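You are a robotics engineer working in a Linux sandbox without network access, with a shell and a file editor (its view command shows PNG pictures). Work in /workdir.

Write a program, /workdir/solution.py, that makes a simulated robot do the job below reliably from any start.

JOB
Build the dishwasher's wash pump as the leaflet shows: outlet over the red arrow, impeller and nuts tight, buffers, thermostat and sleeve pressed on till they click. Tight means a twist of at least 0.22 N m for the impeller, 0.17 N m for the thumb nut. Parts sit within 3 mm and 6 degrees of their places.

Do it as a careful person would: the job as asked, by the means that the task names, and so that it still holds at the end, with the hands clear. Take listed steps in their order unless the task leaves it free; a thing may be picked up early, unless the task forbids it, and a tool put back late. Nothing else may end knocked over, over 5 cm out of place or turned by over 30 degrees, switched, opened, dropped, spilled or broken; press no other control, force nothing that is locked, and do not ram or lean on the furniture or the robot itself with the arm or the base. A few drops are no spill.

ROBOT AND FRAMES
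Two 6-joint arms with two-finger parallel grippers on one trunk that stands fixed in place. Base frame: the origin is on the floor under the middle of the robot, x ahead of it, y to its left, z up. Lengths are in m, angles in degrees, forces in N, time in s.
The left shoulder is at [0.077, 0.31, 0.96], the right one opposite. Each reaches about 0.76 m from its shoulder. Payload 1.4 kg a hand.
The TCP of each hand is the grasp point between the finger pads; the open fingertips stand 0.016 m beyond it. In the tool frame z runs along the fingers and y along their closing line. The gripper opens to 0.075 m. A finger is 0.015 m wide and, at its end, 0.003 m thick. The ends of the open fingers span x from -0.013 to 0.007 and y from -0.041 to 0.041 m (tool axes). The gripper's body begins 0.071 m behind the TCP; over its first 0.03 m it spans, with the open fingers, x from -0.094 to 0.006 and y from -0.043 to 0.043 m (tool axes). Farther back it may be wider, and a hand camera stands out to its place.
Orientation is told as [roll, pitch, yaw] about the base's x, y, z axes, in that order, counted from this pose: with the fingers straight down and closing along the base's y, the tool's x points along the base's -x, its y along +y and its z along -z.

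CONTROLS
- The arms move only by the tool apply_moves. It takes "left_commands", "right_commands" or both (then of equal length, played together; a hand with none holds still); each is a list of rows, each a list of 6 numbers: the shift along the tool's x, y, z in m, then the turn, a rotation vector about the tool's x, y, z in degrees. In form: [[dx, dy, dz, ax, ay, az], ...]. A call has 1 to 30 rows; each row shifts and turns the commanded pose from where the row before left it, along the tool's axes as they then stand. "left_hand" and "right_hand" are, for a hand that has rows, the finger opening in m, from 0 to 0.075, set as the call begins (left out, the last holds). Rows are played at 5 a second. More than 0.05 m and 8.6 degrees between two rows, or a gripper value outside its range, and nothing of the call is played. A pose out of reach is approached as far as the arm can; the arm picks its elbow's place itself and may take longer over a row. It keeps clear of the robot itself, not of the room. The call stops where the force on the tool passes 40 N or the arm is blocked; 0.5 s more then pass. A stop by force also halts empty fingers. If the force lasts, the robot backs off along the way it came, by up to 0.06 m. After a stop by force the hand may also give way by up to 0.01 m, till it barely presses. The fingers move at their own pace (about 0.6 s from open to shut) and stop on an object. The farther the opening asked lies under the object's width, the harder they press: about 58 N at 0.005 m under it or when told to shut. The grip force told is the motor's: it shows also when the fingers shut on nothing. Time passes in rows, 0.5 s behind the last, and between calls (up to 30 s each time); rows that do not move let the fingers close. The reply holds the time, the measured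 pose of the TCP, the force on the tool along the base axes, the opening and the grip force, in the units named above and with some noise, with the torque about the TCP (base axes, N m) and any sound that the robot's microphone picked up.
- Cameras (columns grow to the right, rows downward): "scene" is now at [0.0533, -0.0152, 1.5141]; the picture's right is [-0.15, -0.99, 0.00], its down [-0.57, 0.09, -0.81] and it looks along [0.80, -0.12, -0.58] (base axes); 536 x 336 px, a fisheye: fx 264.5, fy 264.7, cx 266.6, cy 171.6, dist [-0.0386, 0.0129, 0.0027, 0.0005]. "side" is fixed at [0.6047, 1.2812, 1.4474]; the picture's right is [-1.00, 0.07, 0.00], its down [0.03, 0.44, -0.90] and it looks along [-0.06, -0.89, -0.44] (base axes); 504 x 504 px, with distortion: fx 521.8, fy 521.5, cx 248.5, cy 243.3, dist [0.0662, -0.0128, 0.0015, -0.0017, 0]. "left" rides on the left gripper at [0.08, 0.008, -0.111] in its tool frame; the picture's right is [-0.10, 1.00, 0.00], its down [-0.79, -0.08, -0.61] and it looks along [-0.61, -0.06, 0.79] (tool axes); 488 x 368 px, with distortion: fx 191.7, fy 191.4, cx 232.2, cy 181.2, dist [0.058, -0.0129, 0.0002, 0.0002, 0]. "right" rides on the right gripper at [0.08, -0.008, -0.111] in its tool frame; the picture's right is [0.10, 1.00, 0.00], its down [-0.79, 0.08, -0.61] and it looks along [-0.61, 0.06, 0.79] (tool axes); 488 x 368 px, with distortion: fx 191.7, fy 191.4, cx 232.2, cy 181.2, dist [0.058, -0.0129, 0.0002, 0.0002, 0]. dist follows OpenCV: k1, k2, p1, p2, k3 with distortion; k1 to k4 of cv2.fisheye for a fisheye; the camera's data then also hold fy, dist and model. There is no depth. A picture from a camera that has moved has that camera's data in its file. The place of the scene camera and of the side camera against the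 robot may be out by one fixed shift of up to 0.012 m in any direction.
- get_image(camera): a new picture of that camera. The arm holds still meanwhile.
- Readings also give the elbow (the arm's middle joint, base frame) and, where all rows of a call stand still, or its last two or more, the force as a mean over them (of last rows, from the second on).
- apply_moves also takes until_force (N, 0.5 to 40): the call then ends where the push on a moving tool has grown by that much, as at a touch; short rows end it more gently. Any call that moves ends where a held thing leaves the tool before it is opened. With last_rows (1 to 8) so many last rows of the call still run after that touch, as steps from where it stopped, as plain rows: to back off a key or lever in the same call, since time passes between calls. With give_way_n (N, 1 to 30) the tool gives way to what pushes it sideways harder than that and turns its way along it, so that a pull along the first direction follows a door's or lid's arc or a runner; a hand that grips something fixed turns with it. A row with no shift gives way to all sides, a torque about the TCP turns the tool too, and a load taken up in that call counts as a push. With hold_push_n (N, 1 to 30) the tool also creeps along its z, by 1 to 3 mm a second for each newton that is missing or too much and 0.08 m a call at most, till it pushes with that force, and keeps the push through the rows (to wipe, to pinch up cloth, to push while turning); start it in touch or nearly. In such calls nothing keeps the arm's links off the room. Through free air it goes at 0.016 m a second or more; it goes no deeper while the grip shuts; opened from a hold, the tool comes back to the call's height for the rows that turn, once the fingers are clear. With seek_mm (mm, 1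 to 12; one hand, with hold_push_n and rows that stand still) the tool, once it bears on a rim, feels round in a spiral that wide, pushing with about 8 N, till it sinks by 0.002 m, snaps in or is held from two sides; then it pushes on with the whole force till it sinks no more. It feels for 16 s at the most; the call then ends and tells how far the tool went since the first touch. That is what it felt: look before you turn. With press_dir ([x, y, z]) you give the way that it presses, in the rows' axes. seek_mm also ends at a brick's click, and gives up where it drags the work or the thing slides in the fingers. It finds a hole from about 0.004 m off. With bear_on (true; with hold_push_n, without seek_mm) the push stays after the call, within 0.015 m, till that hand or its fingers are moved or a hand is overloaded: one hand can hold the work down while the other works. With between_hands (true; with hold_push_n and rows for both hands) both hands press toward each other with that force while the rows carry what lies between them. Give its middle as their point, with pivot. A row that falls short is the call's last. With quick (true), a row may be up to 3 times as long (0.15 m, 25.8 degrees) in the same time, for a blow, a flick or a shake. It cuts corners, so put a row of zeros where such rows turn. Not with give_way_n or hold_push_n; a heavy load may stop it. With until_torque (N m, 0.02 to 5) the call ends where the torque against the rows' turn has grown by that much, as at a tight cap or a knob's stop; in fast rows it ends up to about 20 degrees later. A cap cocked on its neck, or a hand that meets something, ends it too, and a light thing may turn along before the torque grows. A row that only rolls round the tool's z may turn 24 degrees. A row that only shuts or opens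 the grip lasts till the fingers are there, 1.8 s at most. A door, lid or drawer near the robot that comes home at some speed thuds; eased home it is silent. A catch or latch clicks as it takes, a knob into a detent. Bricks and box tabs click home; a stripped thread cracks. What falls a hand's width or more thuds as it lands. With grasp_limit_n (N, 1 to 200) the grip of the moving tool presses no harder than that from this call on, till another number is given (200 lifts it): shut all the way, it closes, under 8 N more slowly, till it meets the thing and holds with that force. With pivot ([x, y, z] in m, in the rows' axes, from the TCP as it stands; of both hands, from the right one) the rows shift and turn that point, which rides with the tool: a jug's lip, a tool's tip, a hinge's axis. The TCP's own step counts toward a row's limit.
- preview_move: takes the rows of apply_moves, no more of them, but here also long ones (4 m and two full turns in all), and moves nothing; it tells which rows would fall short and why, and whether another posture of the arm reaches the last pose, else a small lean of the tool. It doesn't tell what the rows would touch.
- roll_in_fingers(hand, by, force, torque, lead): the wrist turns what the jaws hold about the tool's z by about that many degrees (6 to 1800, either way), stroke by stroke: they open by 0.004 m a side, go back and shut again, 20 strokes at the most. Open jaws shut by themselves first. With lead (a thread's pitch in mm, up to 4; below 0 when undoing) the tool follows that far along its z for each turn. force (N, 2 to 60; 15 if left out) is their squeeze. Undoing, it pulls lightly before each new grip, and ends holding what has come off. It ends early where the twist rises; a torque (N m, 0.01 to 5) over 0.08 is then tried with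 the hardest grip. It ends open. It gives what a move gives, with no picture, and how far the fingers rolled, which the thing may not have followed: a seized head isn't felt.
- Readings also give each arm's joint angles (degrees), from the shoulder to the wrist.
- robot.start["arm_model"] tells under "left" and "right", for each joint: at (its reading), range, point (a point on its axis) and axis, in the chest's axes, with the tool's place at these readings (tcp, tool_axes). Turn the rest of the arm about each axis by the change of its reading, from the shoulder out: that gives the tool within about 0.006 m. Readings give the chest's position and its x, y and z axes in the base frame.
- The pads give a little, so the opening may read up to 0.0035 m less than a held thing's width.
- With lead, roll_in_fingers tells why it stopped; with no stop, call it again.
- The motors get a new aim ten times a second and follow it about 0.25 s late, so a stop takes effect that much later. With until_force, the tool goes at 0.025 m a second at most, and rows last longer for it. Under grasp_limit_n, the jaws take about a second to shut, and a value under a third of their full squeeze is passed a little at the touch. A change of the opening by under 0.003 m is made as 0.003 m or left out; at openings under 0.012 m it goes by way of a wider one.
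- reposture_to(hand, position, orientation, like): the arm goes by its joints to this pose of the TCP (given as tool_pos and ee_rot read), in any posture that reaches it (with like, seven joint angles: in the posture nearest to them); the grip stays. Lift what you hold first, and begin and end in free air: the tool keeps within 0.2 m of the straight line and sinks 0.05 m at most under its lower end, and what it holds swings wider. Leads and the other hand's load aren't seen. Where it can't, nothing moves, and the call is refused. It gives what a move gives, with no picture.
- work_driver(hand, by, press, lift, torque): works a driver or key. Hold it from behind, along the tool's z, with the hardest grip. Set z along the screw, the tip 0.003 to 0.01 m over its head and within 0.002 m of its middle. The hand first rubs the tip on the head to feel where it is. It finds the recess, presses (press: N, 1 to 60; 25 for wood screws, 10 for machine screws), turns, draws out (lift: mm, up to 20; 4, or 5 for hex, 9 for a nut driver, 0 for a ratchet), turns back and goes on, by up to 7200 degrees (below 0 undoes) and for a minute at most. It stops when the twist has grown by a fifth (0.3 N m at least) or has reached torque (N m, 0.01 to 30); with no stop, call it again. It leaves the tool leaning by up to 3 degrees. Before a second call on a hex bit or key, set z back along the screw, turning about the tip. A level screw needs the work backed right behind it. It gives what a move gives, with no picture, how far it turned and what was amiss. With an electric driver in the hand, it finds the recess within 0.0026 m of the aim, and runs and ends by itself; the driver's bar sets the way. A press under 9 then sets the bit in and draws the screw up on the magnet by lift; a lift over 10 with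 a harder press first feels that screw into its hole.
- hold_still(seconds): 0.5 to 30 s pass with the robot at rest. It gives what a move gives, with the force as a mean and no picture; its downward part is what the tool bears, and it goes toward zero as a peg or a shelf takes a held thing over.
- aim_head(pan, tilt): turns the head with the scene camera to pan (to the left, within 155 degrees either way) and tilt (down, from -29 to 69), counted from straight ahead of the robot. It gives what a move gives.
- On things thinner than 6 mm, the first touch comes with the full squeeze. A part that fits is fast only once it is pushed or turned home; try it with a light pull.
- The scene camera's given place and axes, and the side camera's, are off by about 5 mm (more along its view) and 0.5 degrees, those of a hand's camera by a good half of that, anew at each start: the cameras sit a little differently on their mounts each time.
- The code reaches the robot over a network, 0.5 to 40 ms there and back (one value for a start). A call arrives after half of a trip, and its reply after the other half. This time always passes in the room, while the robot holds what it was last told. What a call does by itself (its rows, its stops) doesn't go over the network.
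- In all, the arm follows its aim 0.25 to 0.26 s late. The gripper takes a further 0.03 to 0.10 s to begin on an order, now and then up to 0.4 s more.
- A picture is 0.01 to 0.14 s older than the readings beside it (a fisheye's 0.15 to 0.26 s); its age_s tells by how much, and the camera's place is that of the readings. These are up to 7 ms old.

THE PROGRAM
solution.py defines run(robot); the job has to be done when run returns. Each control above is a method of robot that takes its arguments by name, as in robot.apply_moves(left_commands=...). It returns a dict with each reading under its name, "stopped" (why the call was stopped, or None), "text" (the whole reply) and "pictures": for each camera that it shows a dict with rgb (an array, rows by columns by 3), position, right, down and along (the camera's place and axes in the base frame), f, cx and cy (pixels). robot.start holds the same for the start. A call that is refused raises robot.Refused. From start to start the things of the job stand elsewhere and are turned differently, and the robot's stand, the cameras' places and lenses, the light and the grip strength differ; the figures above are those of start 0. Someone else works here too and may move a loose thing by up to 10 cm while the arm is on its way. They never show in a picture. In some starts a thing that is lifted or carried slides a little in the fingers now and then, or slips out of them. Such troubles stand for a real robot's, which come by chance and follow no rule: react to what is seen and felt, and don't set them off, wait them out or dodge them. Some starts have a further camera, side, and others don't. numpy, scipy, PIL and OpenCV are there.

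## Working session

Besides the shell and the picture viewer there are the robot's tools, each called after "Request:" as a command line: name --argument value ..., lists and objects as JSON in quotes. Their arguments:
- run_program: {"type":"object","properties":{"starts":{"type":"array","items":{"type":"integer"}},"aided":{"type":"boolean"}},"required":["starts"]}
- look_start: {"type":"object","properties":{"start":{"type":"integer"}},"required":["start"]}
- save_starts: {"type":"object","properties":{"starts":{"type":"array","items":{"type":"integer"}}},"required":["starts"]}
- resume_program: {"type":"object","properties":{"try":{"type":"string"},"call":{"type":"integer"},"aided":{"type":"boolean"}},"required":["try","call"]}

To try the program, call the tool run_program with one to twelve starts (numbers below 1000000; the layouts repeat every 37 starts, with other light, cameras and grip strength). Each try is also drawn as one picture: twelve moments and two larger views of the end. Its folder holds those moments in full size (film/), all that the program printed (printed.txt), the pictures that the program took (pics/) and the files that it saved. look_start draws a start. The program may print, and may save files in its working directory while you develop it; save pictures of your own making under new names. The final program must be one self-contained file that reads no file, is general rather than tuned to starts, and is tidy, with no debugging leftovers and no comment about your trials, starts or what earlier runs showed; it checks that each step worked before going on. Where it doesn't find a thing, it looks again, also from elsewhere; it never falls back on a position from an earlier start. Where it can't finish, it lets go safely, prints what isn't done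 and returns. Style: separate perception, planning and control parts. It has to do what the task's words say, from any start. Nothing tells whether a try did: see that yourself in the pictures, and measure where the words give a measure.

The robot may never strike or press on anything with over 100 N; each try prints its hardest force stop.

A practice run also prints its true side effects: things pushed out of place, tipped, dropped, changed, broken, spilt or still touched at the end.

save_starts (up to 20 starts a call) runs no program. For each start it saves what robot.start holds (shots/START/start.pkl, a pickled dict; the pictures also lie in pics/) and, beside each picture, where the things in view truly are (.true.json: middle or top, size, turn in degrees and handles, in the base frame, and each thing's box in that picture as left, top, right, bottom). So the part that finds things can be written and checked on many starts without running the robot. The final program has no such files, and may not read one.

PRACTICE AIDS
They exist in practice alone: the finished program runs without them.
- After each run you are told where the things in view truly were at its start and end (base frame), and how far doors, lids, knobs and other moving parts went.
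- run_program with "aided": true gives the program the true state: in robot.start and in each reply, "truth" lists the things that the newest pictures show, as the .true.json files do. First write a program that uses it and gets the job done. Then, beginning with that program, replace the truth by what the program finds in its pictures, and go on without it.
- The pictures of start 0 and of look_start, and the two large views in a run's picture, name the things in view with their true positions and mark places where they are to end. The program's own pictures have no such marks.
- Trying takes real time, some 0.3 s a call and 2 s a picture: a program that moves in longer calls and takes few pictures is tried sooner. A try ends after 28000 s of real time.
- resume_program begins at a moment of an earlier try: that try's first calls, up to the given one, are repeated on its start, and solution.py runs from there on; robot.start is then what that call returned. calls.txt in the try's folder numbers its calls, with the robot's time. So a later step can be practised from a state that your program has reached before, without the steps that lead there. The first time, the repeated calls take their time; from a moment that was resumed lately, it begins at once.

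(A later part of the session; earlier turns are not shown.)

```bash
cd /workdir; cut -c1-190 runs/025_start5/notes.txt | tail -50; echo ------; cut -c1-190 runs/025_start21/notes.txt | tail -50; cat x11.py
```

```text
   6    7.3 motor 0.62
   8   12.8 look left {}
   9   12.8 look right {}
   9   12.8 turns thermostat [0.64 0.4 ] [ 0.05 -0.05]
   9   12.8 turns housing [ 0.33 -0.06 -0.22] [ 0.08 -0.02 -0.06]
   9   12.8 survey missing ['buffer', 'slinger', 'buffer', 'nut']
  11   27.3 look left {}
  12   27.3 look right {}
  12   27.3 survey missing ['slinger', 'buffer', 'nut']
  14   31.3 look left {}
  15   31.3 look right {}
  15   31.3 survey missing ['slinger', 'buffer', 'nut']
  17   34.6 look left {}
  18   34.6 look right {}
  18   34.6 survey missing []
  18   34.6 slinger [363.64 365.05 745.46] -8.88 2.47
  18   34.6 plan slinger left 29.00 [-0.    1.   -0.02] False
  20   38.8 look left {slinger:0.58}
  22   40.2 look left {slinger:0.54}
  23   41.2 creep [2.04 2.15 1.98] dq [ 0.8   0.    0.   -0.55 -0.97 -0.59] miss [-0.36  0.03  0.19 -0.05  0.28  0.02] [-1.12 -1.34 -1.69]
  24   42.0 creep [0.74 3.09 1.65] dq [ 0.46 -0.34  0.    0.    0.   -0.5 ] miss [ 0.46 -0.36  0.03 -0.17 -0.51 -0.07] [1.55 1.28 2.16]
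  25   42.9 creep [-1.54 -1.32 -2.25] dq [ 0.    0.51  0.    0.   -0.31 -0.17] miss [-0.26  0.02 -0.   -0.23  0.02  0.18] [ 1.2  -1.15  0.07]
  27   44.7 creep [-0.47 -0.78 -5.02] dq [ 0.    1.35  0.   -1.05  0.    0.84] miss [-0.09 -1.32  0.03  0.89  0.19 -0.19] [0.69 0.43 4.94]
  27   44.7 at grip slinger [-0.82  0.07 -5.  ] [0.62 1.4  0.12] [-5.2  0.1 13.2]
  27   44.7 Traceback (most recent call last):
  File "solution.py", line 3187, in run
    if job.pick(side,nut,plan.grip): break
       ~~~~~~~~^^^^^^^^^^^^^^^^^^^^
  File "solution.py", line 2414, in pick
    if not self.approach(side, thing, grip, opening_for(hold), min(1., (opening_for(hold) - hold.width) / 6)):
           ~~~~~~~~~~~~~^^^^^^^^^^^^^^^^^^^^^^^^^^^^^^^^^^^^^^^^^^^^^^^^^^^^^^^^^^^^^^^^^^^^^^^^^^^^^^^^^^^^^
  File "solution.py", line 2403, in approach
    self.give_up_grip(side, thing, 'the fingers do not get to the %s')
    ~~~~~~~~~~~~~~~~~^^^^^^^^^^^^^^^^^^^^^^^^^^^^^^^^^^^^^^^^^^^^^^^^^
  File "solution.py", line 2409, in give_up_grip
    raise Trouble(message % thing.name)
<run_path>.Trouble: the fingers do not get to the slinger

  27   44.7 END 74.13 22.69
------
   6    6.8 motor 0.65
   8   12.6 look left {}
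   9   12.6 look right {}
   9   12.6 turns housing [-0.07 -0.19  0.42] [-0.03 -0.06  0.09]
   9   12.6 turns thermostat [0.57 0.52] [ 0.01 -0.01]
   9   12.6 survey missing []
   9   12.6 seal seat [306.33 277.49 739.98] -3.14 0.06
   9   12.6 plan seal seat left 15.00 [ 1.   -0.01 -0.  ] False
  11   29.6 refit seal seat 0.25 0.73 [-0.35 -4.13  0.02  0.    0.01 -0.  ]
  11   29.6 look left {seal seat:0.73}
  13   31.2 refit seal seat 0.58 0.66 [-0.12 -0.6   0.05  0.    0.02 -0.  ]
  13   31.2 look left {seal seat:0.66}
  14   32.2 creep [ 0.76 -3.19  0.56] dq [-0.71  0.    0.   -0.32  0.    0.4 ] miss [ 0.07  0.19 -0.01  0.19 -0.17  0.09] [-1.58 -0.09 -1.29]
  15   33.0 creep [1.57 0.1  1.27] dq [ 0.   -0.33  0.    0.    0.07 -0.46] miss [ 0.03  0.11  0.12 -0.28  0.06 -0.82] [ 0.6   0.34 -0.74]
  16   33.9 at grip seal seat [ 0.15  0.71 -0.86] [0.27 0.55 1.28] [-0.1  0.6  1.8]
  17   35.3 gripped seal seat 19.00 31.80
  18   36.4 cut stopped in row 2 (left hand): the held thing left the tool; the commanded pose is now the measured one []
  19   37.1 Traceback (most recent call last):
  File "solution.py", line 3196, in run
    test('plain')
    ~~~~^^^^^^^^^
  File "solution.py", line 3191, in test
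    job.slide(side,raised(start,22),free=False);rig.grip(side,0,None) if not HOLDS[name].nip else None
    ~~~~~~~~~^^^^^^^^^^^^^^^^^^^^^^^^^^^^^^^^^^
  File "solution.py", line 2169, in slide
    self.rig.glide({side: path}, free, opening)
    ~~~~~~~~~~~~~~^^^^^^^^^^^^^^^^^^^^^^^^^^^^^
  File "solution.py", line 2067, in glide
    self.play({side: aims for side, (aims, _) in plans.items()}, **options)
    ~~~~~~~~~^^^^^^^^^^^^^^^^^^^^^^^^^^^^^^^^^^^^^^^^^^^^^^^^^^^^^^^^^^^^^^
  File "solution.py", line 2060, in play
    raise (Slipped if 'left the tool' in reply['stopped'] else Trouble)(reply['stopped'])
<run_path>.Slipped: stopped in row 2 (left hand): the held thing left the tool; the commanded pose is now the measured one

  19   37.1 END 61.42 17.76

def run(robot):
    robot=Rec(robot);job=Job(robot);w=DEV['world']=job.world;rig=job.rig;s=int(os.getcwd().split('start')[-1])%37
    try:
        job.find_bench()
        if s not in (5,21,22):
            job.survey(lambda:job.loose('nut'));_t=job.turn
            def turn(*a):
                if robot.clock>150: raise RuntimeError('enough')
                return _t(*a)
            job.turn=turn;job.carry_out(STEPS[12]);return
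        name={5:'slinger',21:'seal seat',22:'nut'}[s]
        job.survey(lambda:len(job.loose(name))==PARTS.count(name))
        nut=min(job.loose(name),key=lambda t:abs(w.tray_margin(w.place(t))))
        note(nut.name,w.place(nut),w.tray_margin(w.place(nut)),tilt_of(nut.local)/DEG)
        for k in range(3):
            plan=max(job.planner.picks(nut.name,w.pose(nut),grips_on(nut.name,w.pose(nut)),Obstacles(w,[nut])),key=lambda p:p.score,default=None) or job.planner.rescue(nut);side=plan.side
            note('plan',nut.name,side,tilt_of(-plan.grip)/DEG,(w.pose(nut)@plan.grip)[:3,1],plan.seat is not None)
            if job.pick(side,nut,plan.grip): break
            job.rise(side)
        start=job.tool(side);foot=w.place(nut)
        def test(tag):
            job.slide(side,raised(start,22),free=False);rig.grip(side,0,None) if not HOLDS[name].nip else None
            note('lifted',tag,rig.force(side),rig.reply[side+'_torque'],difference(job.tool(side),start)/np.repeat([1,DEG],3),w.hands[side].opening,rig.reply.get('heard'));job.look(side,nut)
            free=rig.force(side)[2]>-3.5
            job.slide(side,raised(start,3),free=False)
            return free
        test('plain')
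        rig.grip(side,0,200 if s!=5 else 25)
        def about(axis,a,h):
            p=foot+Z*6;return raised(pose(p)@turned(axis*a*DEG)@pose(-p)@start,h)
        for tag,axis,A in (('twist',Z,35),('rock y',Y,20),('rock x',X,20),('twist',Z,60),('rock y',Y,35)):
            for a in (A,-A,A,-A,0):
                try: job.slide(side,about(axis,a,6),free=False)
                except Trouble as e: note('TROUBLE',e)
                note(tag,a,rig.force(side),rig.reply[side+'_torque'],difference(job.tool(side),start)/np.repeat([1,DEG],3),w.hands[side].opening,rig.reply.get('heard'))
                if a==-A: rig.picture(side)
            test(tag)
    except Exception: note(traceback.format_exc())
    note('END',time.time()-robot.t,time.process_time())
```

```bash
cd /workdir; ls runs/025_start21 runs/025_start21/pics runs/025_start5/pics; cat src/i_skills.py
```

```text
runs/025_start21:
calls.txt
film
film.png
log.pkl
looks.pkl
notes.txt
pics
printed.txt
solution.py

runs/025_start21/pics:
000_left.json
000_left.png
000_right.json
000_right.png
000_scene.json
000_scene.png
000_side.json
000_side.png
007_scene.json
007_scene.png
010_left.json
010_left.png
011_right.json
011_right.png
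015_left.json
015_left.png
017_left.json
017_left.png

runs/025_start5/pics:
000_left.json
000_left.png
000_right.json
000_right.png
000_scene.json
000_scene.png
000_side.json
000_side.png
007_scene.json
007_scene.png
010_left.json
010_left.png
011_right.json
011_right.png
015_left.json
015_left.png
016_right.json
016_right.png
018_left.json
018_left.png
019_right.json
019_right.png
022_left.json
022_left.png
023_right.json
023_right.png
025_left.json
025_left.png
028_left.json
028_left.png
# =============================================================================================
# Skills: taking, threading, pressing and screwing
# =============================================================================================

LEADING = {'housing': 41.}  # height on a part of the holes that are threaded, if not at its foot
FIRM_PUSH = 34.  # N as read, for what has to click
SNUG = .17  # N m as read, from which a thread no longer runs freely
TIGHT = {'impeller': .22, 'nut': .17}  # N m
HOP = 5.  # height by which the open fingers rise on their way back for the next stroke
SNAGGED = .45  # N m that tell that they have caught on something all the same
FRICTION_TORQUE = .16  # N m that the arm's friction may add to a reading


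def threading_height(seat):
    """The height under which a part counts as threaded; a long way down is tried out farther."""
    return seat.gate - (3.2 if seat.gate < 25 else 9)


class Builder(Mover):
    """What the hands do with the parts."""

    def __init__(self, robot):
        super().__init__(robot)
        self.origins = {}  # where on the bench each part was last taken up

    def approach(self, side, thing, grip, opening, leeway=1.):
        """Brings the fingers down to a pose on a thing that rests somewhere.
        False if the thing turns out to lie elsewhere, or so that the pose won't do."""
        world, planned, merit = self.world, self.world.pose(thing), 0

        def miss(height):
            goal = raised(world.pose(thing) @ grip, height)
            return difference(goal @ pose(PINCH), self.tool(side) @ pose(PINCH))

        def correct(height, tries, free):
            urge = np.zeros(6)
            for _ in range(tries):
                twist = miss(height) * (1, 1, 1, free, free, 0)
                if norm(twist[:2]) < leeway and abs(twist[2]) < 1:
                    break
                self.creep(side, transform(self.tool(side), PINCH), twist + urge, free=free)
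                stuck = (abs(miss(height)) > .7 * abs(twist)) * (not free)
                urge[:3] = np.clip(((urge + .7 * miss(height)) * stuck)[:3], -6, (6, 6, 0))
                if not free and self.rig.force(side)[2] > 12:
                    break

        top = transform(planned, thing.shape.cloud)[:, 2].max()
        clear = max(top + 6 - transform(planned @ grip, PINCH)[2], 9)
        for height, move in ((max(HOVER, clear + 9), self.go), (clear, self.slide)):
            move(side, raised(world.pose(thing) @ grip, height), opening=opening)
            merit = max(merit, self.look(side, thing).get(thing, 0))
            moved = difference(world.pose(thing), planned) if thing.parent else np.full(6, np.inf)
            if norm(moved[:3]) > 12 or norm(moved[3:]) > 15 * DEG or thing is world.motor and merit < SEEN:
                return False
        if merit < GONE or not self.planner.still_free(side, thing, grip):
            return False
        correct(clear - 2, 3, True)
        if leeway < 1:
            self.look(side, thing)
            correct(clear - 4, 3, True)
            correct(max(clear - 8, 0), 1, False)
        if miss(0)[2] < -3:
            self.slide(side, pose(miss(0)[:3]) @ self.tool(side), .5, free=False)
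        leeway = 1.5
        for tries in (4, 2):
            correct(0, tries, False)
            note('at grip', thing.name, miss(0)[:3], miss(0)[3:] / DEG, self.rig.force(side))
            if miss(0)[2] > -3 and norm(miss(0)[:2]) < 3.5:
                return True
            if self.rig.force(side)[2] > 8:
                break
        self.give_up_grip(side, thing, 'the fingers do not get to the %s')

    def give_up_grip(self, side, thing, message):
        """A grip has not worked: the thing may lie otherwise than it seemed to, and another grip is due."""
        thing.fallen = True
        self.planner.failures.append(self.tool(side))
        raise Trouble(message % thing.name)

    def pick(self, side, thing, grip):
        """Takes hold of a thing that rests somewhere. False if it turns out to lie elsewhere."""
        hold = hold_for(thing.name, self.world.pose(thing), grip)
        if not self.approach(side, thing, grip, opening_for(hold), min(1., (opening_for(hold) - hold.width) / 6)):
            return False
        if thing.parent is self.world.bench:
            self.origins[thing] = thing.local
        thing.unspin(self.world.relative(self.world.hands[side], thing.parent) @ inverse(grip))
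        self.world.known = {}
        self.take_hold(side, thing)
        return True

    def nip(self, side, hold):
        """Closes the fingers just a little into a piece of rubber; returns their opening."""
        asked = wanted = hold.width - hold.nip
        for retry in range(6):
            if retry:
                self.rig.grip(side, hold.width + 3.5)
            width = self.rig.grip(side, asked, hold.squeeze)
            note('nip', asked, width, self.rig.reply[side + '_finger_force'])
            if abs(width - wanted) < 1:
                break
            asked += .5 * np.sign(wanted - width)
        return width

    def take_hold(self, side, thing):
        """Shuts the fingers on a thing, which centres it between them."""
        world, hand = self.world, self.world.hands[side]
        grip = world.relative(hand, thing)
        hold = hold_for(thing.name, world.pose(thing), grip)
        try:
            width = self.nip(side, hold) if hold.nip else self.rig.grip(side, 0, hold.squeeze)
        except Trouble:
            if hand.opening < hold.width + 1.5:
                hand.width = max(hand.opening, hold.width - 4)
                world.put(thing, hand, inverse(grip), spread(2, 2, 3, 3))
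            self.planner.failures.append(self.tool(side))
            raise
        note('gripped', thing.name, width, self.rig.reply[side + '_finger_force'])
        if not max(hold.width - 7, 1) < width < hold.width + 1.5:
            self.rig.grip(side, opening_for(hold))
            self.give_up_grip(side, thing, 'the fingers did not close on the %s')
        hand.width = width
        world.attach(thing, hand)
        world.loosen(thing, np.r_[.4, 2, .2, np.array([2, .5, 2]) * DEG], 6 * DEG)
        if is_endwise(grip):
            return
        if hold.nip:
            thing.shape = thing.shape.squashed(thing.local[1, :3], width / hold.width)
        axis = thing.local[:3, 2]
        level = rotation(np.cross(axis, axis * (1, 0, 1)))
        aside = hold.aside * np.sign(thing.local[1, 3])
        goal = pose(thing.local[:3, 3] * (1, 0, 1) + Y * aside, level @ thing.local[:3, :3])
        world.constrain(thing, hand, goal, [1, 3 if abs(axis[2]) > abs(axis[0]) else 5],
                        np.array([.2 + .02 * hold.aside, (.5 + .05 * hold.aside) * DEG]))

    def check_hold(self, side, thing, merit=1.):
        """The fingers shut when a part slips out; a lightly nipped one has to be seen."""
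        hand = self.world.hands[side]
        if hand.opening < hand.width - 3 or HOLDS[thing.name].nip and merit < GONE * .7:
            raise Slipped('the %s slipped out of the fingers' % thing.name)

    def let_go(self, side, thing, seat):
        """Opens the fingers and leaves a thing where it is on its seat."""
        self.rig.grip(side, min(self.world.hands[side].opening + 10, FULL_OPENING))
        self.leave(thing, seat)

    def leave(self, thing, seat):
        """From now on a thing rests on its seat."""
        world = self.world
        world.attach(thing, seat.base)
        if seat.base is world.bench:
            world.loosen(thing, spread(1, 4, 5, 1))
            world.constrain(thing, seat.base, seat.local, [2, 3, 4], spread(0, .2, .3, 0)[2:5])
        else:
            world.loosen(thing, spread(1.5, 1, 3, .5))
            goal = raised(self.as_turned(thing, seat).local, self.height(thing, seat))
            world.constrain(thing, seat.base, goal, [0, 1, 3, 4], spread(.8, 0, 1.5, 0)[[0, 1, 3, 4]])

    def as_turned(self, thing, seat):
        """Of a seat's equivalent turns, the one that a thing has now."""
        spin = spin_between(seat.local, self.world.relative(thing, seat.base))
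        if thing.shape.folds:
            spin = wrap(spin * thing.shape.folds) / -thing.shape.folds + spin
        return seat._replace(local=seat.local @ turned(Z * spin))

    def offset(self, thing, seat, height=0.):
        """The twist that would bring a thing to this height over its seat, and the point on the
        thing for which it is told."""
        lead = pose(Z * LEADING.get(thing.name, 0))
        here = self.world.pose(thing) @ lead
        goal = self.world.pose(seat.base) @ self.as_turned(thing, seat).local
        return difference(raised(goal, height) @ lead, here), here[:3, 3]

    def height(self, thing, seat):
        return -self.offset(thing, seat)[0][2]

    def threaded(self, thing, seat):
        """Is a thing on its way down its seat, so that it can't fall off?"""
        twist = self.offset(thing, seat)[0]
        return (norm(twist[:2]) < 5 and norm(twist[3:]) < 15 * DEG
                and -6 < -twist[2] < (seat.clear if seat.drop else threading_height(seat) + 1))

    def tool_over(self, thing, seat, height):
        """The pose of the hand that holds a thing at this height over its seat."""
        return raised(self.world.pose(seat.base) @ seat.local, height) @ inverse(thing.local)

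    def lookout_for(self, side, thing, seat, elsewhere=False):
        """Where the other hand can watch a held thing go onto its seat; None if nowhere."""
        tools = [self.tool_over(thing, seat, height) for height in (seat.gate + 3, 0, seat.clear + HOVER)]
        tools += [self.tool_over(thing, seat._replace(local=seat.local @ turned(Z * share * seat.twist)), 0)
                  for share in (.5, 1)]
        return self.planner.lookout(OTHER[side], thing, tools, elsewhere)

    def bring(self, side, thing, seat):
        """Carries a held thing over its seat, with the other hand's camera placed to watch.
        Tells whether the thing has got there, and whether the motor or what is on it shows."""
        world, other = self.world, OTHER[side]
        lookout = self.lookout_for(side, thing, seat)
        goals = {side: self.tool_over(thing, seat, seat.clear + 20)}
        if lookout is None or rows_between(lookout, self.tool(other)) > .01:
            goals[other] = self.parking(other) if lookout is None else lookout
        self.go_both(goals)
        self.check_hold(side, thing)
        world.loosen(thing, SLIDE)
        seen = [self.look(camera, thing, world.motor) for camera in SIGN if self.planner.in_sight(camera, thing)]
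        self.check_hold(side, thing, max((merits.get(thing, 0) for merits in seen), default=1))
        twist = self.offset(thing, seat, seat.clear + 20)[0]
        pump = [merits[member] for merits in seen for member in world.family(world.motor)
                if member in merits and member.shape.radius > 30]
        note('brought', twist[:3], twist[3:] / DEG, [fmt(m.get(thing, -1)) for m in seen], [fmt(m) for m in pump])
        return norm(twist[3:]) < 12 * DEG and norm(twist[:3]) < 15, max(pump, default=1) > GONE

    def steer(self, side, thing, seat, height, free=False):
        """One small move of a held thing toward a height on its seat's axis; how far it is left
        off that axis."""
        radius = 56. * bool(thing.shape.folds and seat.gate)
        twist, point = self.offset(thing, seat, height)
        twist[2] = min(twist[2], max(twist[2] - 1, 0))
        self.creep(side, point, twist, radius, free)
        self.check_hold(side, thing)
        twist = self.offset(thing, seat)[0]
        note('steer', height, 'h', -twist[2], twist[:2], twist[3:] / DEG, self.rig.force(side))
        return np.hypot(norm(twist[:2]), radius * twist[5])

    def sink(self, side, thing, seat, goal, stride, beyond=4.):
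        """Lets a held thing down to a height, in strides so short that the soft arm presses only
        lightly on what stops it. True if it got there."""
        aim = height = self.height(thing, seat)
        while height > goal:
            aim = max(min(aim, height) - stride, goal - beyond, height - max(stride, 5))
            self.steer(side, thing, seat, aim, free=beyond < 2)
            before, height = height, self.height(thing, seat)
            if height > max(before - .5, goal) and before - aim > min(beyond, 4) - .1:
                return False
        return True

    def align(self, side, thing, seat):
        """Brings a held thing exactly onto its seat's axis, a little over the gate."""
        self.sink(side, thing, seat, seat.gate + 9.5, 14, 1.5)
        for height, leeway in ((seat.gate + 5, .6), (seat.gate + 2.2, .3)):
            self.world.loosen(thing, SLIDE / 4)
            self.watch(thing)
            for _ in range(4):
                if self.steer(side, thing, seat, height, free=True) < leeway:
                    break

    def wiggle(self, side, thing, seat, reach):
        """Rubs a held thing to and fro on what it has caught on, till it sinks. True if it did."""
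        start, pull = self.height(thing, seat), 1.2
        lead = transform(thing.local, Z * LEADING.get(thing.name, 0))
        for k in range(12):
            target = polar(reach * (.6 + k / 28), 2.6 * k)
            way = (target + self.offset(thing, seat)[0][:3]) * (1, 1, 0)
            way /= norm(way) + 1e-9
            swing = turned(Z * .4 * DEG * reach * np.sin(1.7 * k) * bool(thing.shape.folds))
            turn = self.as_turned(thing, seat)
            tool = self.tool_over(thing, turn._replace(local=turn.local @ swing), start - 1.5)
            self.push(side, pose(target) @ tool, way * pull - Z * 2, lead)
            self.check_hold(side, thing)
            twist = self.offset(thing, seat)[0]
            note('wiggle', k, 'h', -twist[2], 'at', -twist[:2], 'for', target[:2], 'pull', pull, self.rig.force(side))
            if -twist[2] < start - 2.2:
                return True
            pull = np.clip(pull + .3 * (target + twist[:3]) @ way, 0, 4)
        return False

    def thread(self, side, thing, seat):
        """Gets a held thing onto or into what begins at its seat's gate."""
        for reach in (1.6, 2.2, 1.6, 3.):
            self.align(side, thing, seat)
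            for rubbed in (False, True):
                if (self.sink(side, thing, seat, seat.gate - 3.2, 2.5)
                        and self.sink(side, thing, seat, threading_height(seat), 5)):
                    if rubbed or norm(self.offset(thing, seat)[0][:2]) > 2.5:
                        self.world.loosen(thing, SLIDE)
                        self.watch(thing)
                    if self.threaded(thing, seat):
                        note('THREADED', thing.name)
                        return
                if not self.wiggle(side, thing, seat, reach):
                    break
            self.rig.ease(side)
            self.lift(side, max(seat.gate + 10 - self.height(thing, seat), 10), .5)
            self.look_anew(side, thing, seat)
        raise Trouble('the %s does not go on' % thing.name)

    def look_anew(self, side, thing, seat):
        """Doubts how a thing sits in the fingers, and has the other hand look from a new side."""
        self.world.loosen(thing, SLIDE * 3)
        self.watch(thing)
        lookout = self.lookout_for(side, thing, seat, elsewhere=True)
        if lookout is not None and self.travel(OTHER[side], lookout):
            self.watch(thing)

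    def run_down(self, side, thing, seat, loose):
        """Lets a threaded part down as far as it goes; a `loose` one must get to its seat."""
        stride = 5 if HOLDS[thing.name].nip else 8
        for _ in range(3):
            if (self.sink(side, thing, seat, 1.2, stride) or not loose or self.height(thing, seat) < 3.7
                    or not self.wiggle(side, thing, seat, 1.6)):
                break
        note('down', self.height(thing, seat))

    def press(self, side, point, most, way=12.):
        """Pushes down at a point of the tool, harder and harder till something clicks, the push
        reaches so many newtons, or the tool has come to rest beyond the expected way."""
        rig, start, clicks, force, felt, depth = self.rig, self.tool(side), self.rig.clicks, 3., 0., 0.
        if self.planner.arms_gap(side, pushing_aim(side, rig.arms[side].q, most)) < 2 * ARM_GAP + 10:
            self.park(OTHER[side])
        while max(force, felt) < most and rig.clicks == clicks:
            self.push(side, raised(start, -depth - 1.5), -Z * force, point)
            before, depth = depth, max(start[2, 3] - self.tool(side)[2, 3], 0)
            felt, room = norm(rig.force(side)), LONGEST_LEAD / rig.arms[side].lead() - 1
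            if way + force / 6 < depth < before + 1.5 or depth > way + 10 or room < .03:
                break
            note('press', force, rig.force(side), difference(self.tool(side), start)[:3], difference(self.tool(side), start)[3:] / DEG)
            force += min(np.clip((most + 2 - felt) / 3, 1, 3.5 if depth < before + 3 else 1), room * force)
        rig.ease(side)
        note('eased', rig.force(side))

    def poke(self, thing, spots, opening, most):
        """Presses on a part with the fingertips."""
        plan = self.planner.touch(thing, spots, opening, most)
        if plan is None:
            raise Trouble('the fingers find no way to the %s' % thing.name)
        note('poke', thing.name, plan.side, 'lean', tilt_of(-plan.grip) / DEG)
        side = plan.side
        if self.approach(side, thing, raised(plan.grip, 2.5), opening and opening + 7, .7):
            if opening:
                self.rig.grip(side, opening)
            for depth in (0, 1.5, 3, 4.5):
                here, goal = (tool @ pose(TOE) for tool in (self.tool(side), self.world.pose(thing) @ plan.grip))
                twist = difference(raised(goal, -depth), here) * (1, 1, 1, 0, 0, 0)
                note('feel', depth, twist[:3], self.rig.force(side))
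                if depth and twist[2] < -3:
                    break
                self.creep(side, here[:3, 3], twist, free=False)
            self.press(side, TOE, most)
            self.world.loosen(thing, spread(.3, 3, 2, 0))
        return side

    def turn(self, side, path, force):
        """Follows the joint path of a turn while pushing down; the torque that is left at its end."""
        arm = self.rig.arms[side]
        aims = arm.aims_along(path)[0]
        pushing = [aim + lead_for(side, q, -Z * force, PINCH) for q, aim in zip(path, aims)]
        self.rig.play({side: pushing + aims[-1:]}, quick=True)
        return self.rig.twist(side)

    def screw(self, side, thing, seat):
        """Screws a held part on, stroke by stroke, and tightens it. The squeeze is such that the
        fingers slip before the thread comes to harm. The hand ends up holding the part."""
        world, rig = self.world, self.rig
        seat, grip = self.as_turned(thing, seat), inverse(thing.local)

        def tool_at(angle, height):
            return raised(world.pose(seat.base) @ seat.local @ turned(Z * angle), height) @ grip

        def arc(start, end, height, hop=0.):
            shares = stations(abs(end - start) / (2.9 * ROW_TURN))
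            heights = height + hop * np.sqrt(abs(np.sin(np.pi * shares)))
            return [world.joints_for(side, tool_at(*stop))[0] for stop in zip(start + shares * (end - start), heights)]

        low, high = self.planner.twist_range(side, thing, tool_at)
        note('range', low / DEG, high / DEG, 'lean', tilt_of(-self.tool(side)) / DEG)
        if high - low < 35 * DEG:
            raise Trouble('the hand has no room to turn the %s' % thing.name)
        if min(self.planner.arms_gap(side, q) for q in arc(low, high, 0)) < self.planner.arm_gap:
            self.park(OTHER[side])
        angle, total, strokes, snug_turn, torques = 0., 0., 0, 0., [0., 0.]
        while min(torques[-2:]) < TIGHT[thing.name] + FRICTION_TORQUE:
            if total > 4500 * DEG:
                raise Trouble('the %s does not get tight' % thing.name)
            if angle < low + 5 * DEG:
                if strokes % 3 == 0:
                    self.look(side, thing)
                self.leave(thing, seat)
                rig.glide({side: [rig.arms[side].q] * 2 + arc(angle, high, self.height(thing, seat), HOP)},
                          opening=HOLDS[thing.name].width + 9, quick=True, until_torque=SNAGGED)
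                self.take_hold(side, thing)
                angle, strokes = high, strokes + 1
            height = self.height(thing, seat)
            snug = (max(torques[-2:]) > SNUG or len(torques) < 4) and height < 3.5
            longest = (15 if snug else 95 if height < 2 else 360) * DEG
            step = (angle - low) / np.ceil((angle - low) / longest)
            try:
                torques.append(self.turn(side, arc(angle, angle - step, height - .5), 2.5 * (not snug)))
            except Slipped:
                rig.grip(side, opening_for(HOLDS[thing.name]))
                world.put(thing, seat.base, raised(seat.local, height), spread(.5, 1, .5, 0))
                raise
            angle, total, snug_turn = angle - step, total + step, snug_turn + step * snug
            note('tighten' if snug else 'turn', total / DEG, 'h', self.height(thing, seat), 'tq', rig.reply[side + '_torque'], 'lag', difference(tool_at(angle, 0), self.tool(side))[[0, 1, 5]] / (1, 1, DEG), 'w', world.hands[side].opening, rig.reply[side + '_finger_force'], true_of(thing))
            if snug_turn > 240 * DEG and np.mean(torques[-8:]) > TIGHT[thing.name] + FRICTION_TORQUE / 2:
                break
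        rig.ease(side)

    def drag(self, side, place):
        """Slides the held motor over the mat to a place, pulling as hard as that takes, and
        upward as well to ease its friction."""
        start = self.tool(side)
        way = (place - self.world.place(self.world.motor)) * (1, 1, 0)
        along, pull, done = way / norm(way), 9., 0.
        for _ in range(40):
            if done > norm(way) - 4 or pull > 19:
                break
            ahead = min(done + 10, norm(way))
            self.push(side, pose(along * ahead) @ start, (along + .7 * Z) * pull, PINCH)
            done = (self.tool(side) - start)[:3, 3] @ along
            pull += np.clip(.2 * (ahead - done), -2, 1.5)
        note('dragged', done, norm(way), pull)
        self.push(side, pose(along * done) @ start, 0 * X, PINCH)

    def put_down(self, side, thing, seat):
        """Sets a held thing down on the bench."""
        self.go(side, self.tool_over(thing, seat, 18))
        self.check_hold(side, thing)
        self.look(side, thing)
        self.sink(side, thing, seat, -1, 6, 3)
        self.rig.ease(side)
        self.let_go(side, thing, seat)
        there = self.world.pose(self.world.bench) @ seat.local
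        toppling = rest_tilt(thing.name, tilt_of(there)) - tilt_of(there)
        if thing.name in TIPPED and (is_tipped(there) or abs(toppling) > 4 * DEG):
            rest = turned(polar(toppling, bearing(there[:, 2]) + 90 * DEG)) @ there
            middle = transform(self.world.pose(thing), thing.shape.middle)
            self.world.lay(thing, self.world.set_over(thing, rest, middle), spread(4, .4, 1, 6))
            thing.fallen = True
        self.lift(side, hover_for(thing.name))
        self.look(side, thing)
```

```bash
cd /workdir; cat src/j_job.py
```

```text
# =============================================================================================
# The job
# =============================================================================================

# A step of the leaflet: the part, what it sits on and where, the heights over that place at
# which it is threaded and at which it is clear of everything, and how it is made fast.
# When all three nuts are on, the first two are gone over again.
Step = namedtuple('Step', 'part base place gate clear fixing', defaults=(0., None))
STEPS = [Step('buffer', 'motor', (*pin, BASE_TOP), 12.3, fixing='click') for pin in PINS] + [
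    Step('capacitor', 'motor', (*CUP, BASE_TOP), 20.8),
    Step('slinger', 'motor', (0, 0, 52), 50.7),
    Step('seal plate', 'motor', (0, 0, 62), 66.1),
    Step('seal seat', 'motor', (0, 0, 66.5), 36.2),
    Step('spring seal', 'motor', (0, 0, 78.5), 24.2, fixing='push'),
    Step('impeller', 'motor', (0, 0, 92.5), 10.2, fixing='thread'),
    Step('gasket', 'seal plate', (0, 0, 4.5), 9., 44., 'stretch'),
    Step('heater tube', 'seal plate', (0, 0, 4.5), 9.5, 44.),
    Step('guide ring', 'heater tube', (0, 0, 22.5), 21.),
    Step('housing', 'motor', (0, 0, 70.5), 17.6, 58.),
] + [Step('nut', 'motor', (*stud, 118), 10.1, fixing='thread') for stud in STUDS + STUDS[:2]] + [
    Step('thermostat', 'housing', (*SOCKET, 52), 9.1, fixing='click'),
    Step('sleeve', 'housing', (0, 0, 47), 27., fixing='click'),
    Step('clamp ring', 'sleeve', (0, 0, 3.5), 36.1),
]
# Where the fingertips press on a part that has to go further down, and how far apart they are.
Poke = namedtuple('Poke', 'height opening radius', defaults=(0., 0.))
POKES = {'buffer': Poke(19.6), 'thermostat': Poke(27), 'sleeve': Poke(3.5, 38.5),
         'slinger': Poke(3, 16.5), 'gasket': Poke(4, radius=43.7)}
ATTEMPTS = 12
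WORK_PLACE = (390., 0, TABLE_HEIGHT)  # where both arms reach the motor well
MAT = np.array([(-115., -40, 0), (0, 40, 0)])  # the motor's places on its mat, in the bench's frame


class Job(Builder):
    """The steps of the leaflet, each checked, and tried again where it has not worked."""

    def __init__(self, robot):
        super().__init__(robot)
        self.fitted, self.tight, self.hemmed_in = [], set(), set()

    def loose(self, name):
        return [part for part in self.world.found() if part.name == name and part not in self.fitted]

    def set_up(self):
        """Finds everything, and draws the motor nearer if the arms would hardly reach it."""
        world = self.world
        self.find_bench()
        self.survey(lambda: all(part.parent is not None for part in world.parts))
        place = np.clip(transform(inverse(world.pose(world.bench)), WORK_PLACE), *MAT)
        first, seen = world.motor.local, True
        for _ in range(7):
            try:
                if not seen:
                    self.leave_motor()
                    self.find_motor()
                note('motor at', world.place(world.motor), spin_between(first, world.motor.local) / DEG)
                plan = self.planner.drawing(place, spin_between(first, world.motor.local))
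                if plan is None:
                    return
                seen = self.pick(plan.side, world.motor, plan.grip)
                if seen:
                    self.drag(plan.side, transform(world.pose(world.bench), plan.seat.local[:3, 3]))
                    self.leave_motor()
                    seen = self.look(plan.side, world.motor).get(world.motor, 0) > SEEN
            except Trouble as trouble:
                note('TROUBLE', trouble)
                seen = False
        self.leave_motor()
        self.find_motor()

    def leave_motor(self):
        """Lets go of the motor if a hand holds it, and takes the hands up."""
        world, motor = self.world, self.world.motor
        for side in SIGN:
            if self.held(side) is motor:
                self.let_go(side, motor, Seat(world.bench, pose()))
                world.constrain(motor, world.bench, pose(), [2, 3, 4], spread(0, .05, .02, 0)[2:5])
                world.loosen(motor, spread(2, 0, 0, 5))
            self.rise(side)

    def rise(self, side):
        """Takes a hand up off whatever it is near."""
        if Obstacles(self.world).gap(self.tool(side), *self.planner.body(side)) < 20:
            self.lift(side, 60)

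    def seat_for(self, step):
        base = next(thing for thing in [self.world.motor] + self.fitted if thing.name == step.base)
        return Seat(base, pose(step.place), step.gate, max(step.gate, step.clear),
                    -90 * DEG * (step.fixing == 'thread'), (step.gate + 2) * (step.fixing == 'stretch'),
                    FIRM_PUSH * (step.fixing in ('click', 'push')))

    def choose(self, name, seat):
        """The next move toward having a part of this kind on its seat: a thing and the plan for it.
        The part may have to be righted, or go by way of a free place, or have a neighbour moved."""
        world, planner = self.world, self.planner
        things = sorted(self.loose(name), key=lambda thing: (
            thing.fallen, round(tilt_of(thing.local) / .3), norm(world.place(thing)[:2])))
        for thing in things:
            if thing.parent is world.bench and (thing.fallen and name in TIPPED or thing.strayed and thing.shape.radius < 30):
                self.examine(thing)
            if thing.parent is None:
                raise Trouble('the %s is not where it seemed to be' % name)
            if name in TIPPED and is_tipped(thing.local):
                plan = planner.righting(thing)
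            else:
                plan = planner.transfer(thing, world.pose(thing), seat) or planner.detour(thing, seat)
            if plan:
                return thing, plan
        for thing in things:
            if thing not in self.hemmed_in:
                self.hemmed_in.add(thing)
                thing.strayed = True
                raise Trouble('no hand can bring the %s to its place' % name)
        for move in filter(None, map(planner.clearing, things)):
            return move
        for thing, plan in zip(things, map(planner.rescue, things)):
            if plan:
                return thing, plan
        if things:
            for thing in things:
                world.disbelieve(thing)
            raise Trouble('no hand can take up the %s' % name)
        for part in world.parts:
            part.fallen |= part.parent is None
        raise Lost('the %s is not to be found' % name)

    def seat_to_suit(self, side, thing, seat):
        """The turn of a seat that suits the way in which a part sits in the hand."""
        chosen = self.planner.placing(side, thing.name, inverse(thing.local), seat, Obstacles(self.world))[1]
        tool = raised(self.tool_over(thing, seat, seat.drop), 2.5)
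        if chosen is None and (self.planner.margin(side, [tool]) < 1 or Obstacles(self.world).gap(
                tool, gripper_pieces(opening_for(HOLDS[thing.name], 4))) < .5):
            raise Trouble('the %s sits badly in the fingers' % thing.name)
        return chosen or seat

    def fetch(self, name, seat):
        """Takes up a part; returns the hand, the part and the turn of the seat that suits the grip."""
        world = self.world
        for side in SIGN:
            thing = self.held(side)
            if thing and thing.name == name:
                return side, thing, self.seat_to_suit(side, thing, seat)
            if thing:
                self.put_away(side, thing)
        for _ in range(7):
            self.survey(lambda: self.loose(name))
            thing, plan = self.choose(name, seat)
            side, height = plan.side, 35 if thing.parent is world.bench else seat.clear + 15
            note('plan', name, side, plan.score, plan.seat.base.name, 'lean', tilt_of(-plan.grip) / DEG)
            if not self.pick(side, thing, plan.grip):
                self.rise(side)
                self.look(side, thing, seek=True)
                continue
            self.lift(side, height)
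            self.check_hold(side, thing)
            world.loosen(thing, SLIDE)
            self.check_hold(side, thing, self.look(side, thing).get(thing, 1))
            note('in hand', difference(thing.local, inverse(plan.grip))[:3], difference(thing.local, inverse(plan.grip))[3:] / DEG)
            if plan.seat.base is world.bench:
                self.put_down(side, thing, plan.seat)
            elif rows_between(thing.local, inverse(plan.grip)) < .4:
                return side, thing, plan.seat
            else:
                return side, thing, self.seat_to_suit(side, thing, plan.seat)
        raise Trouble('the %s could not be taken up' % name)

    def put_away(self, side, thing):
        """Sets a held part down at a free place, or where it came from, as gently as the hand can."""
        world, planner = self.world, self.planner
        spots, grip = planner.places_near_arm(side, thing, 10), inverse(thing.local)
        opening = min(world.hands[side].opening + 10, FULL_OPENING)
        if thing in self.origins:
            spots.append(transform(world.pose(world.bench) @ self.origins[thing], thing.shape.middle))
            spots[-1][2] = world.support_height(spots[-1])
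        for _, release in releases(thing.name, grip, opening, rest_tilts(thing.name))[:4]:
            seat = planner.setting_down(side, grip, opening, release, spots, Obstacles(world))[1]
            if seat:
                return self.put_down(side, thing, seat)
        raise Trouble('there is no place to set the %s down' % thing.name)

    def still_holds(self, side, thing):
        hand = self.world.hands[side]
        if hand.opening < hand.width - 3:
            return False
        self.world.loosen(thing, SLIDE)
        return self.look(side, thing).get(thing, 0) > GONE * .7 or not HOLDS[thing.name].nip

    def recover(self, trouble, seat):
        """Empties the hands and takes them up, so that the step can be tried again. A part that
        only seemed to have slipped stays in the hand."""
        world, dropped = self.world, []
        if isinstance(trouble, Crowded):
            self.planner.arm_gap = min(self.planner.arm_gap + 10, ARM_GAP + 20)
            for side in [side for side in SIGN if not self.held(side)]:
                with contextlib.suppress(Trouble):
                    self.rise(side)
                    self.park(side)
        for side in SIGN:
            thing, hand = self.held(side), world.hands[side]
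            if thing and self.threaded(thing, seat):
                self.rig.ease(side)
                self.let_go(side, thing, seat)
                world.loosen(thing, spread(0, 1 + .5 * max(self.height(thing, seat), 0), 0, 0))
            elif thing and not self.still_holds(side, thing):
                dropped.append((thing, world.place(thing)))
                world.lose(thing)
            elif thing and isinstance(trouble, Slipped):
                return
            elif thing:
                self.rise(side)
                self.put_away(side, thing)
            self.rise(side)
        for thing, site in dropped:
            self.search(thing, site, seat)
        self.find_motor()

    def deliver(self, side, thing, seat):
        """Brings a held part over its seat; returns the turn of the seat that it is over."""
        for count in range(3):
            arrived, motor_shows = self.bring(side, thing, seat)
            if not motor_shows and not count:
                self.find_motor()
            elif arrived:
                return seat
            seat = self.seat_to_suit(side, thing, seat)
        raise Trouble('the %s does not get over its place' % thing.name)

    def spots_on(self, thing):
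        """Points to press on, with headings for the hand. A ring is pressed where it is highest."""
        height, _, radius = POKES[thing.name]
        if not radius:
            return [(Z * height, heading, 0) for heading in HEADINGS]
        there, points = self.world.pose(thing), ring(radius, height, 24)
        return [(point, bearing(there[:3, :3] @ (point * (1, 1, 0))) + way * 90 * DEG, 2 * there[2, :3] @ point)
                for point in points for way in (1, -1)]

    def drive_home(self, side, thing, seat, fixing, attempt):
        """Takes a held part the rest of its way, makes it fast, and lets go of it."""
        foot = thing.local[:3, 3]
        if fixing == 'stretch':
            self.align(side, thing, seat)
        else:
            if not self.threaded(thing, seat):
                self.thread(side, thing, seat)
            self.run_down(side, thing, seat, loose=fixing is None)
        if fixing == 'thread':
            self.screw(side, thing, seat)
            self.tight.add(thing)
        elif fixing == 'click' and tilt_of(-self.tool(side)) < 50 * DEG and not HOLDS[thing.name].aside:
            self.press(side, foot, FIRM_PUSH)
        elif fixing == 'push':
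            self.press(side, foot, FIRM_PUSH, self.height(thing, seat) - 2)
        elif fixing != 'stretch':
            stuck = 3.7 < self.height(thing, seat) < 9
            self.press(side, foot, min(3.5 + 6 * attempt + 12 * stuck, 16))
        self.let_go(side, thing, seat)
        self.world.loosen(thing, spread(0, 1 + .5 * max(self.height(thing, seat), 0), 0, 0))

    def sits_well(self, side, thing, seat, leeway):
        """Takes the hand away and looks whether a part is on its seat."""
        merit = 0
        for height in (25, max(35, thing.shape.height - 10)):
            self.lift(side, height)
            merit = max(merit, self.watch(thing))
        for camera in (side, OTHER[side]):
            if merit < GONE:
                merit = self.inspect(camera, thing, 200.)
        if merit < GONE:
            self.search(thing, self.world.place(thing), seat)
            if thing.parent is not seat.base:
                return False
        twist = self.offset(thing, seat)[0]
        note('RESULT', thing.name, 'merit', merit, -twist[:3], twist[3:] / DEG, 'z', self.world.relative(thing, self.world.motor)[2, 3], true_of(thing))
        height, rocking = -twist[2], norm(twist[3:]) * thing.shape.radius
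        return max(norm(twist[:2]) - 1, height, -height - 3, rocking + min(height, 0)) < leeway

    def attempt(self, step, seat, count):
        """Does what is still missing of a step; returns the hand that worked and the part."""
        world = self.world
        thing = next((part for part in self.loose(step.part) if self.threaded(part, seat)), None)
        if thing is None:
            side, thing, seat = self.fetch(step.part, seat)
            self.drive_home(side, thing, self.deliver(side, thing, seat), step.fixing, 0)
        elif step.part in POKES and not (step.part in ('buffer', 'thermostat') and count % 2):
            most = FIRM_PUSH if step.fixing == 'click' else min(6 + 4 * count, 22)
            side = self.poke(thing, self.spots_on(thing), POKES[step.part].opening, most)
        else:
            plan = self.planner.transfer(thing, world.pose(thing), seat)
            if plan is None or not self.pick(plan.side, thing, plan.grip):
                raise Trouble('the %s cannot be taken hold of again' % step.part)
            side = plan.side
            self.drive_home(side, thing, seat, step.fixing, count)
        return side, thing

    def carry_out(self, step):
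        world, seat, clicks = self.world, self.seat_for(step), self.rig.clicks
        self.planner.arm_gap, trouble, last_trouble = ARM_GAP, None, None
        for part in [part for part in self.fitted if part.name == step.part and self.threaded(part, seat)]:
            self.fitted.remove(part)
            self.tight.discard(part)
        for count in range(ATTEMPTS):
            try:
                if trouble:
                    self.recover(trouble, seat)
                trouble = None
                side, thing = self.attempt(step, seat, count)
                fast = {'click': self.rig.clicks > clicks, 'thread': thing in self.tight}.get(step.fixing, True)
                if self.sits_well(side, thing, seat, 4 if step.fixing in ('click', 'thread') else 2.4) and fast:
                    self.fitted.append(thing)
                    world.loosen(world.motor, spread(.2, 0, 0, .1))
                    return
            except Trouble as new_trouble:
                note('TROUBLE', new_trouble)
                if isinstance(new_trouble, Lost) and isinstance(last_trouble, Lost):
                    raise
                trouble = last_trouble = new_trouble
        raise Trouble(str(trouble or 'the %s does not get home' % step.part))

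    def withdraw(self, seat):
        """Lets go of what is held, as safely as can be, and parks both hands."""
        for _ in range(3):
            with contextlib.suppress(Trouble):
                return self.recover(None, seat)
        for side in SIGN:
            with contextlib.suppress(Trouble):
                if self.held(side):
                    self.let_down(side, self.held(side))
                self.rise(side)
                self.park(side)

    def let_down(self, side, thing):
        """Lowers a held thing onto whatever is under it, and lets go."""
        world = self.world
        there = world.set_over(thing, world.pose(thing), transform(world.pose(thing), thing.shape.middle))
        seat = Seat(world.bench, inverse(world.pose(world.bench)) @ there)
        with contextlib.suppress(Trouble):
            self.sink(side, thing, seat, -1, 6, 3)
        self.rig.ease(side)
        self.let_go(side, thing, seat)


def run(robot):
    job, left = Job(robot), list(STEPS)
    try:
        job.set_up()
        while left:
            job.carry_out(left[0])
            left.pop(0)
        job.go_both({side: job.parking(side) for side in SIGN})
        print('The pump is assembled.')
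    except Exception as trouble:
        print('Stopped:', trouble)
        print('Not done:', ', '.join(step.part for step in left) or 'parking the hands')
        job.withdraw(job.seat_for((left or STEPS)[0]))
```

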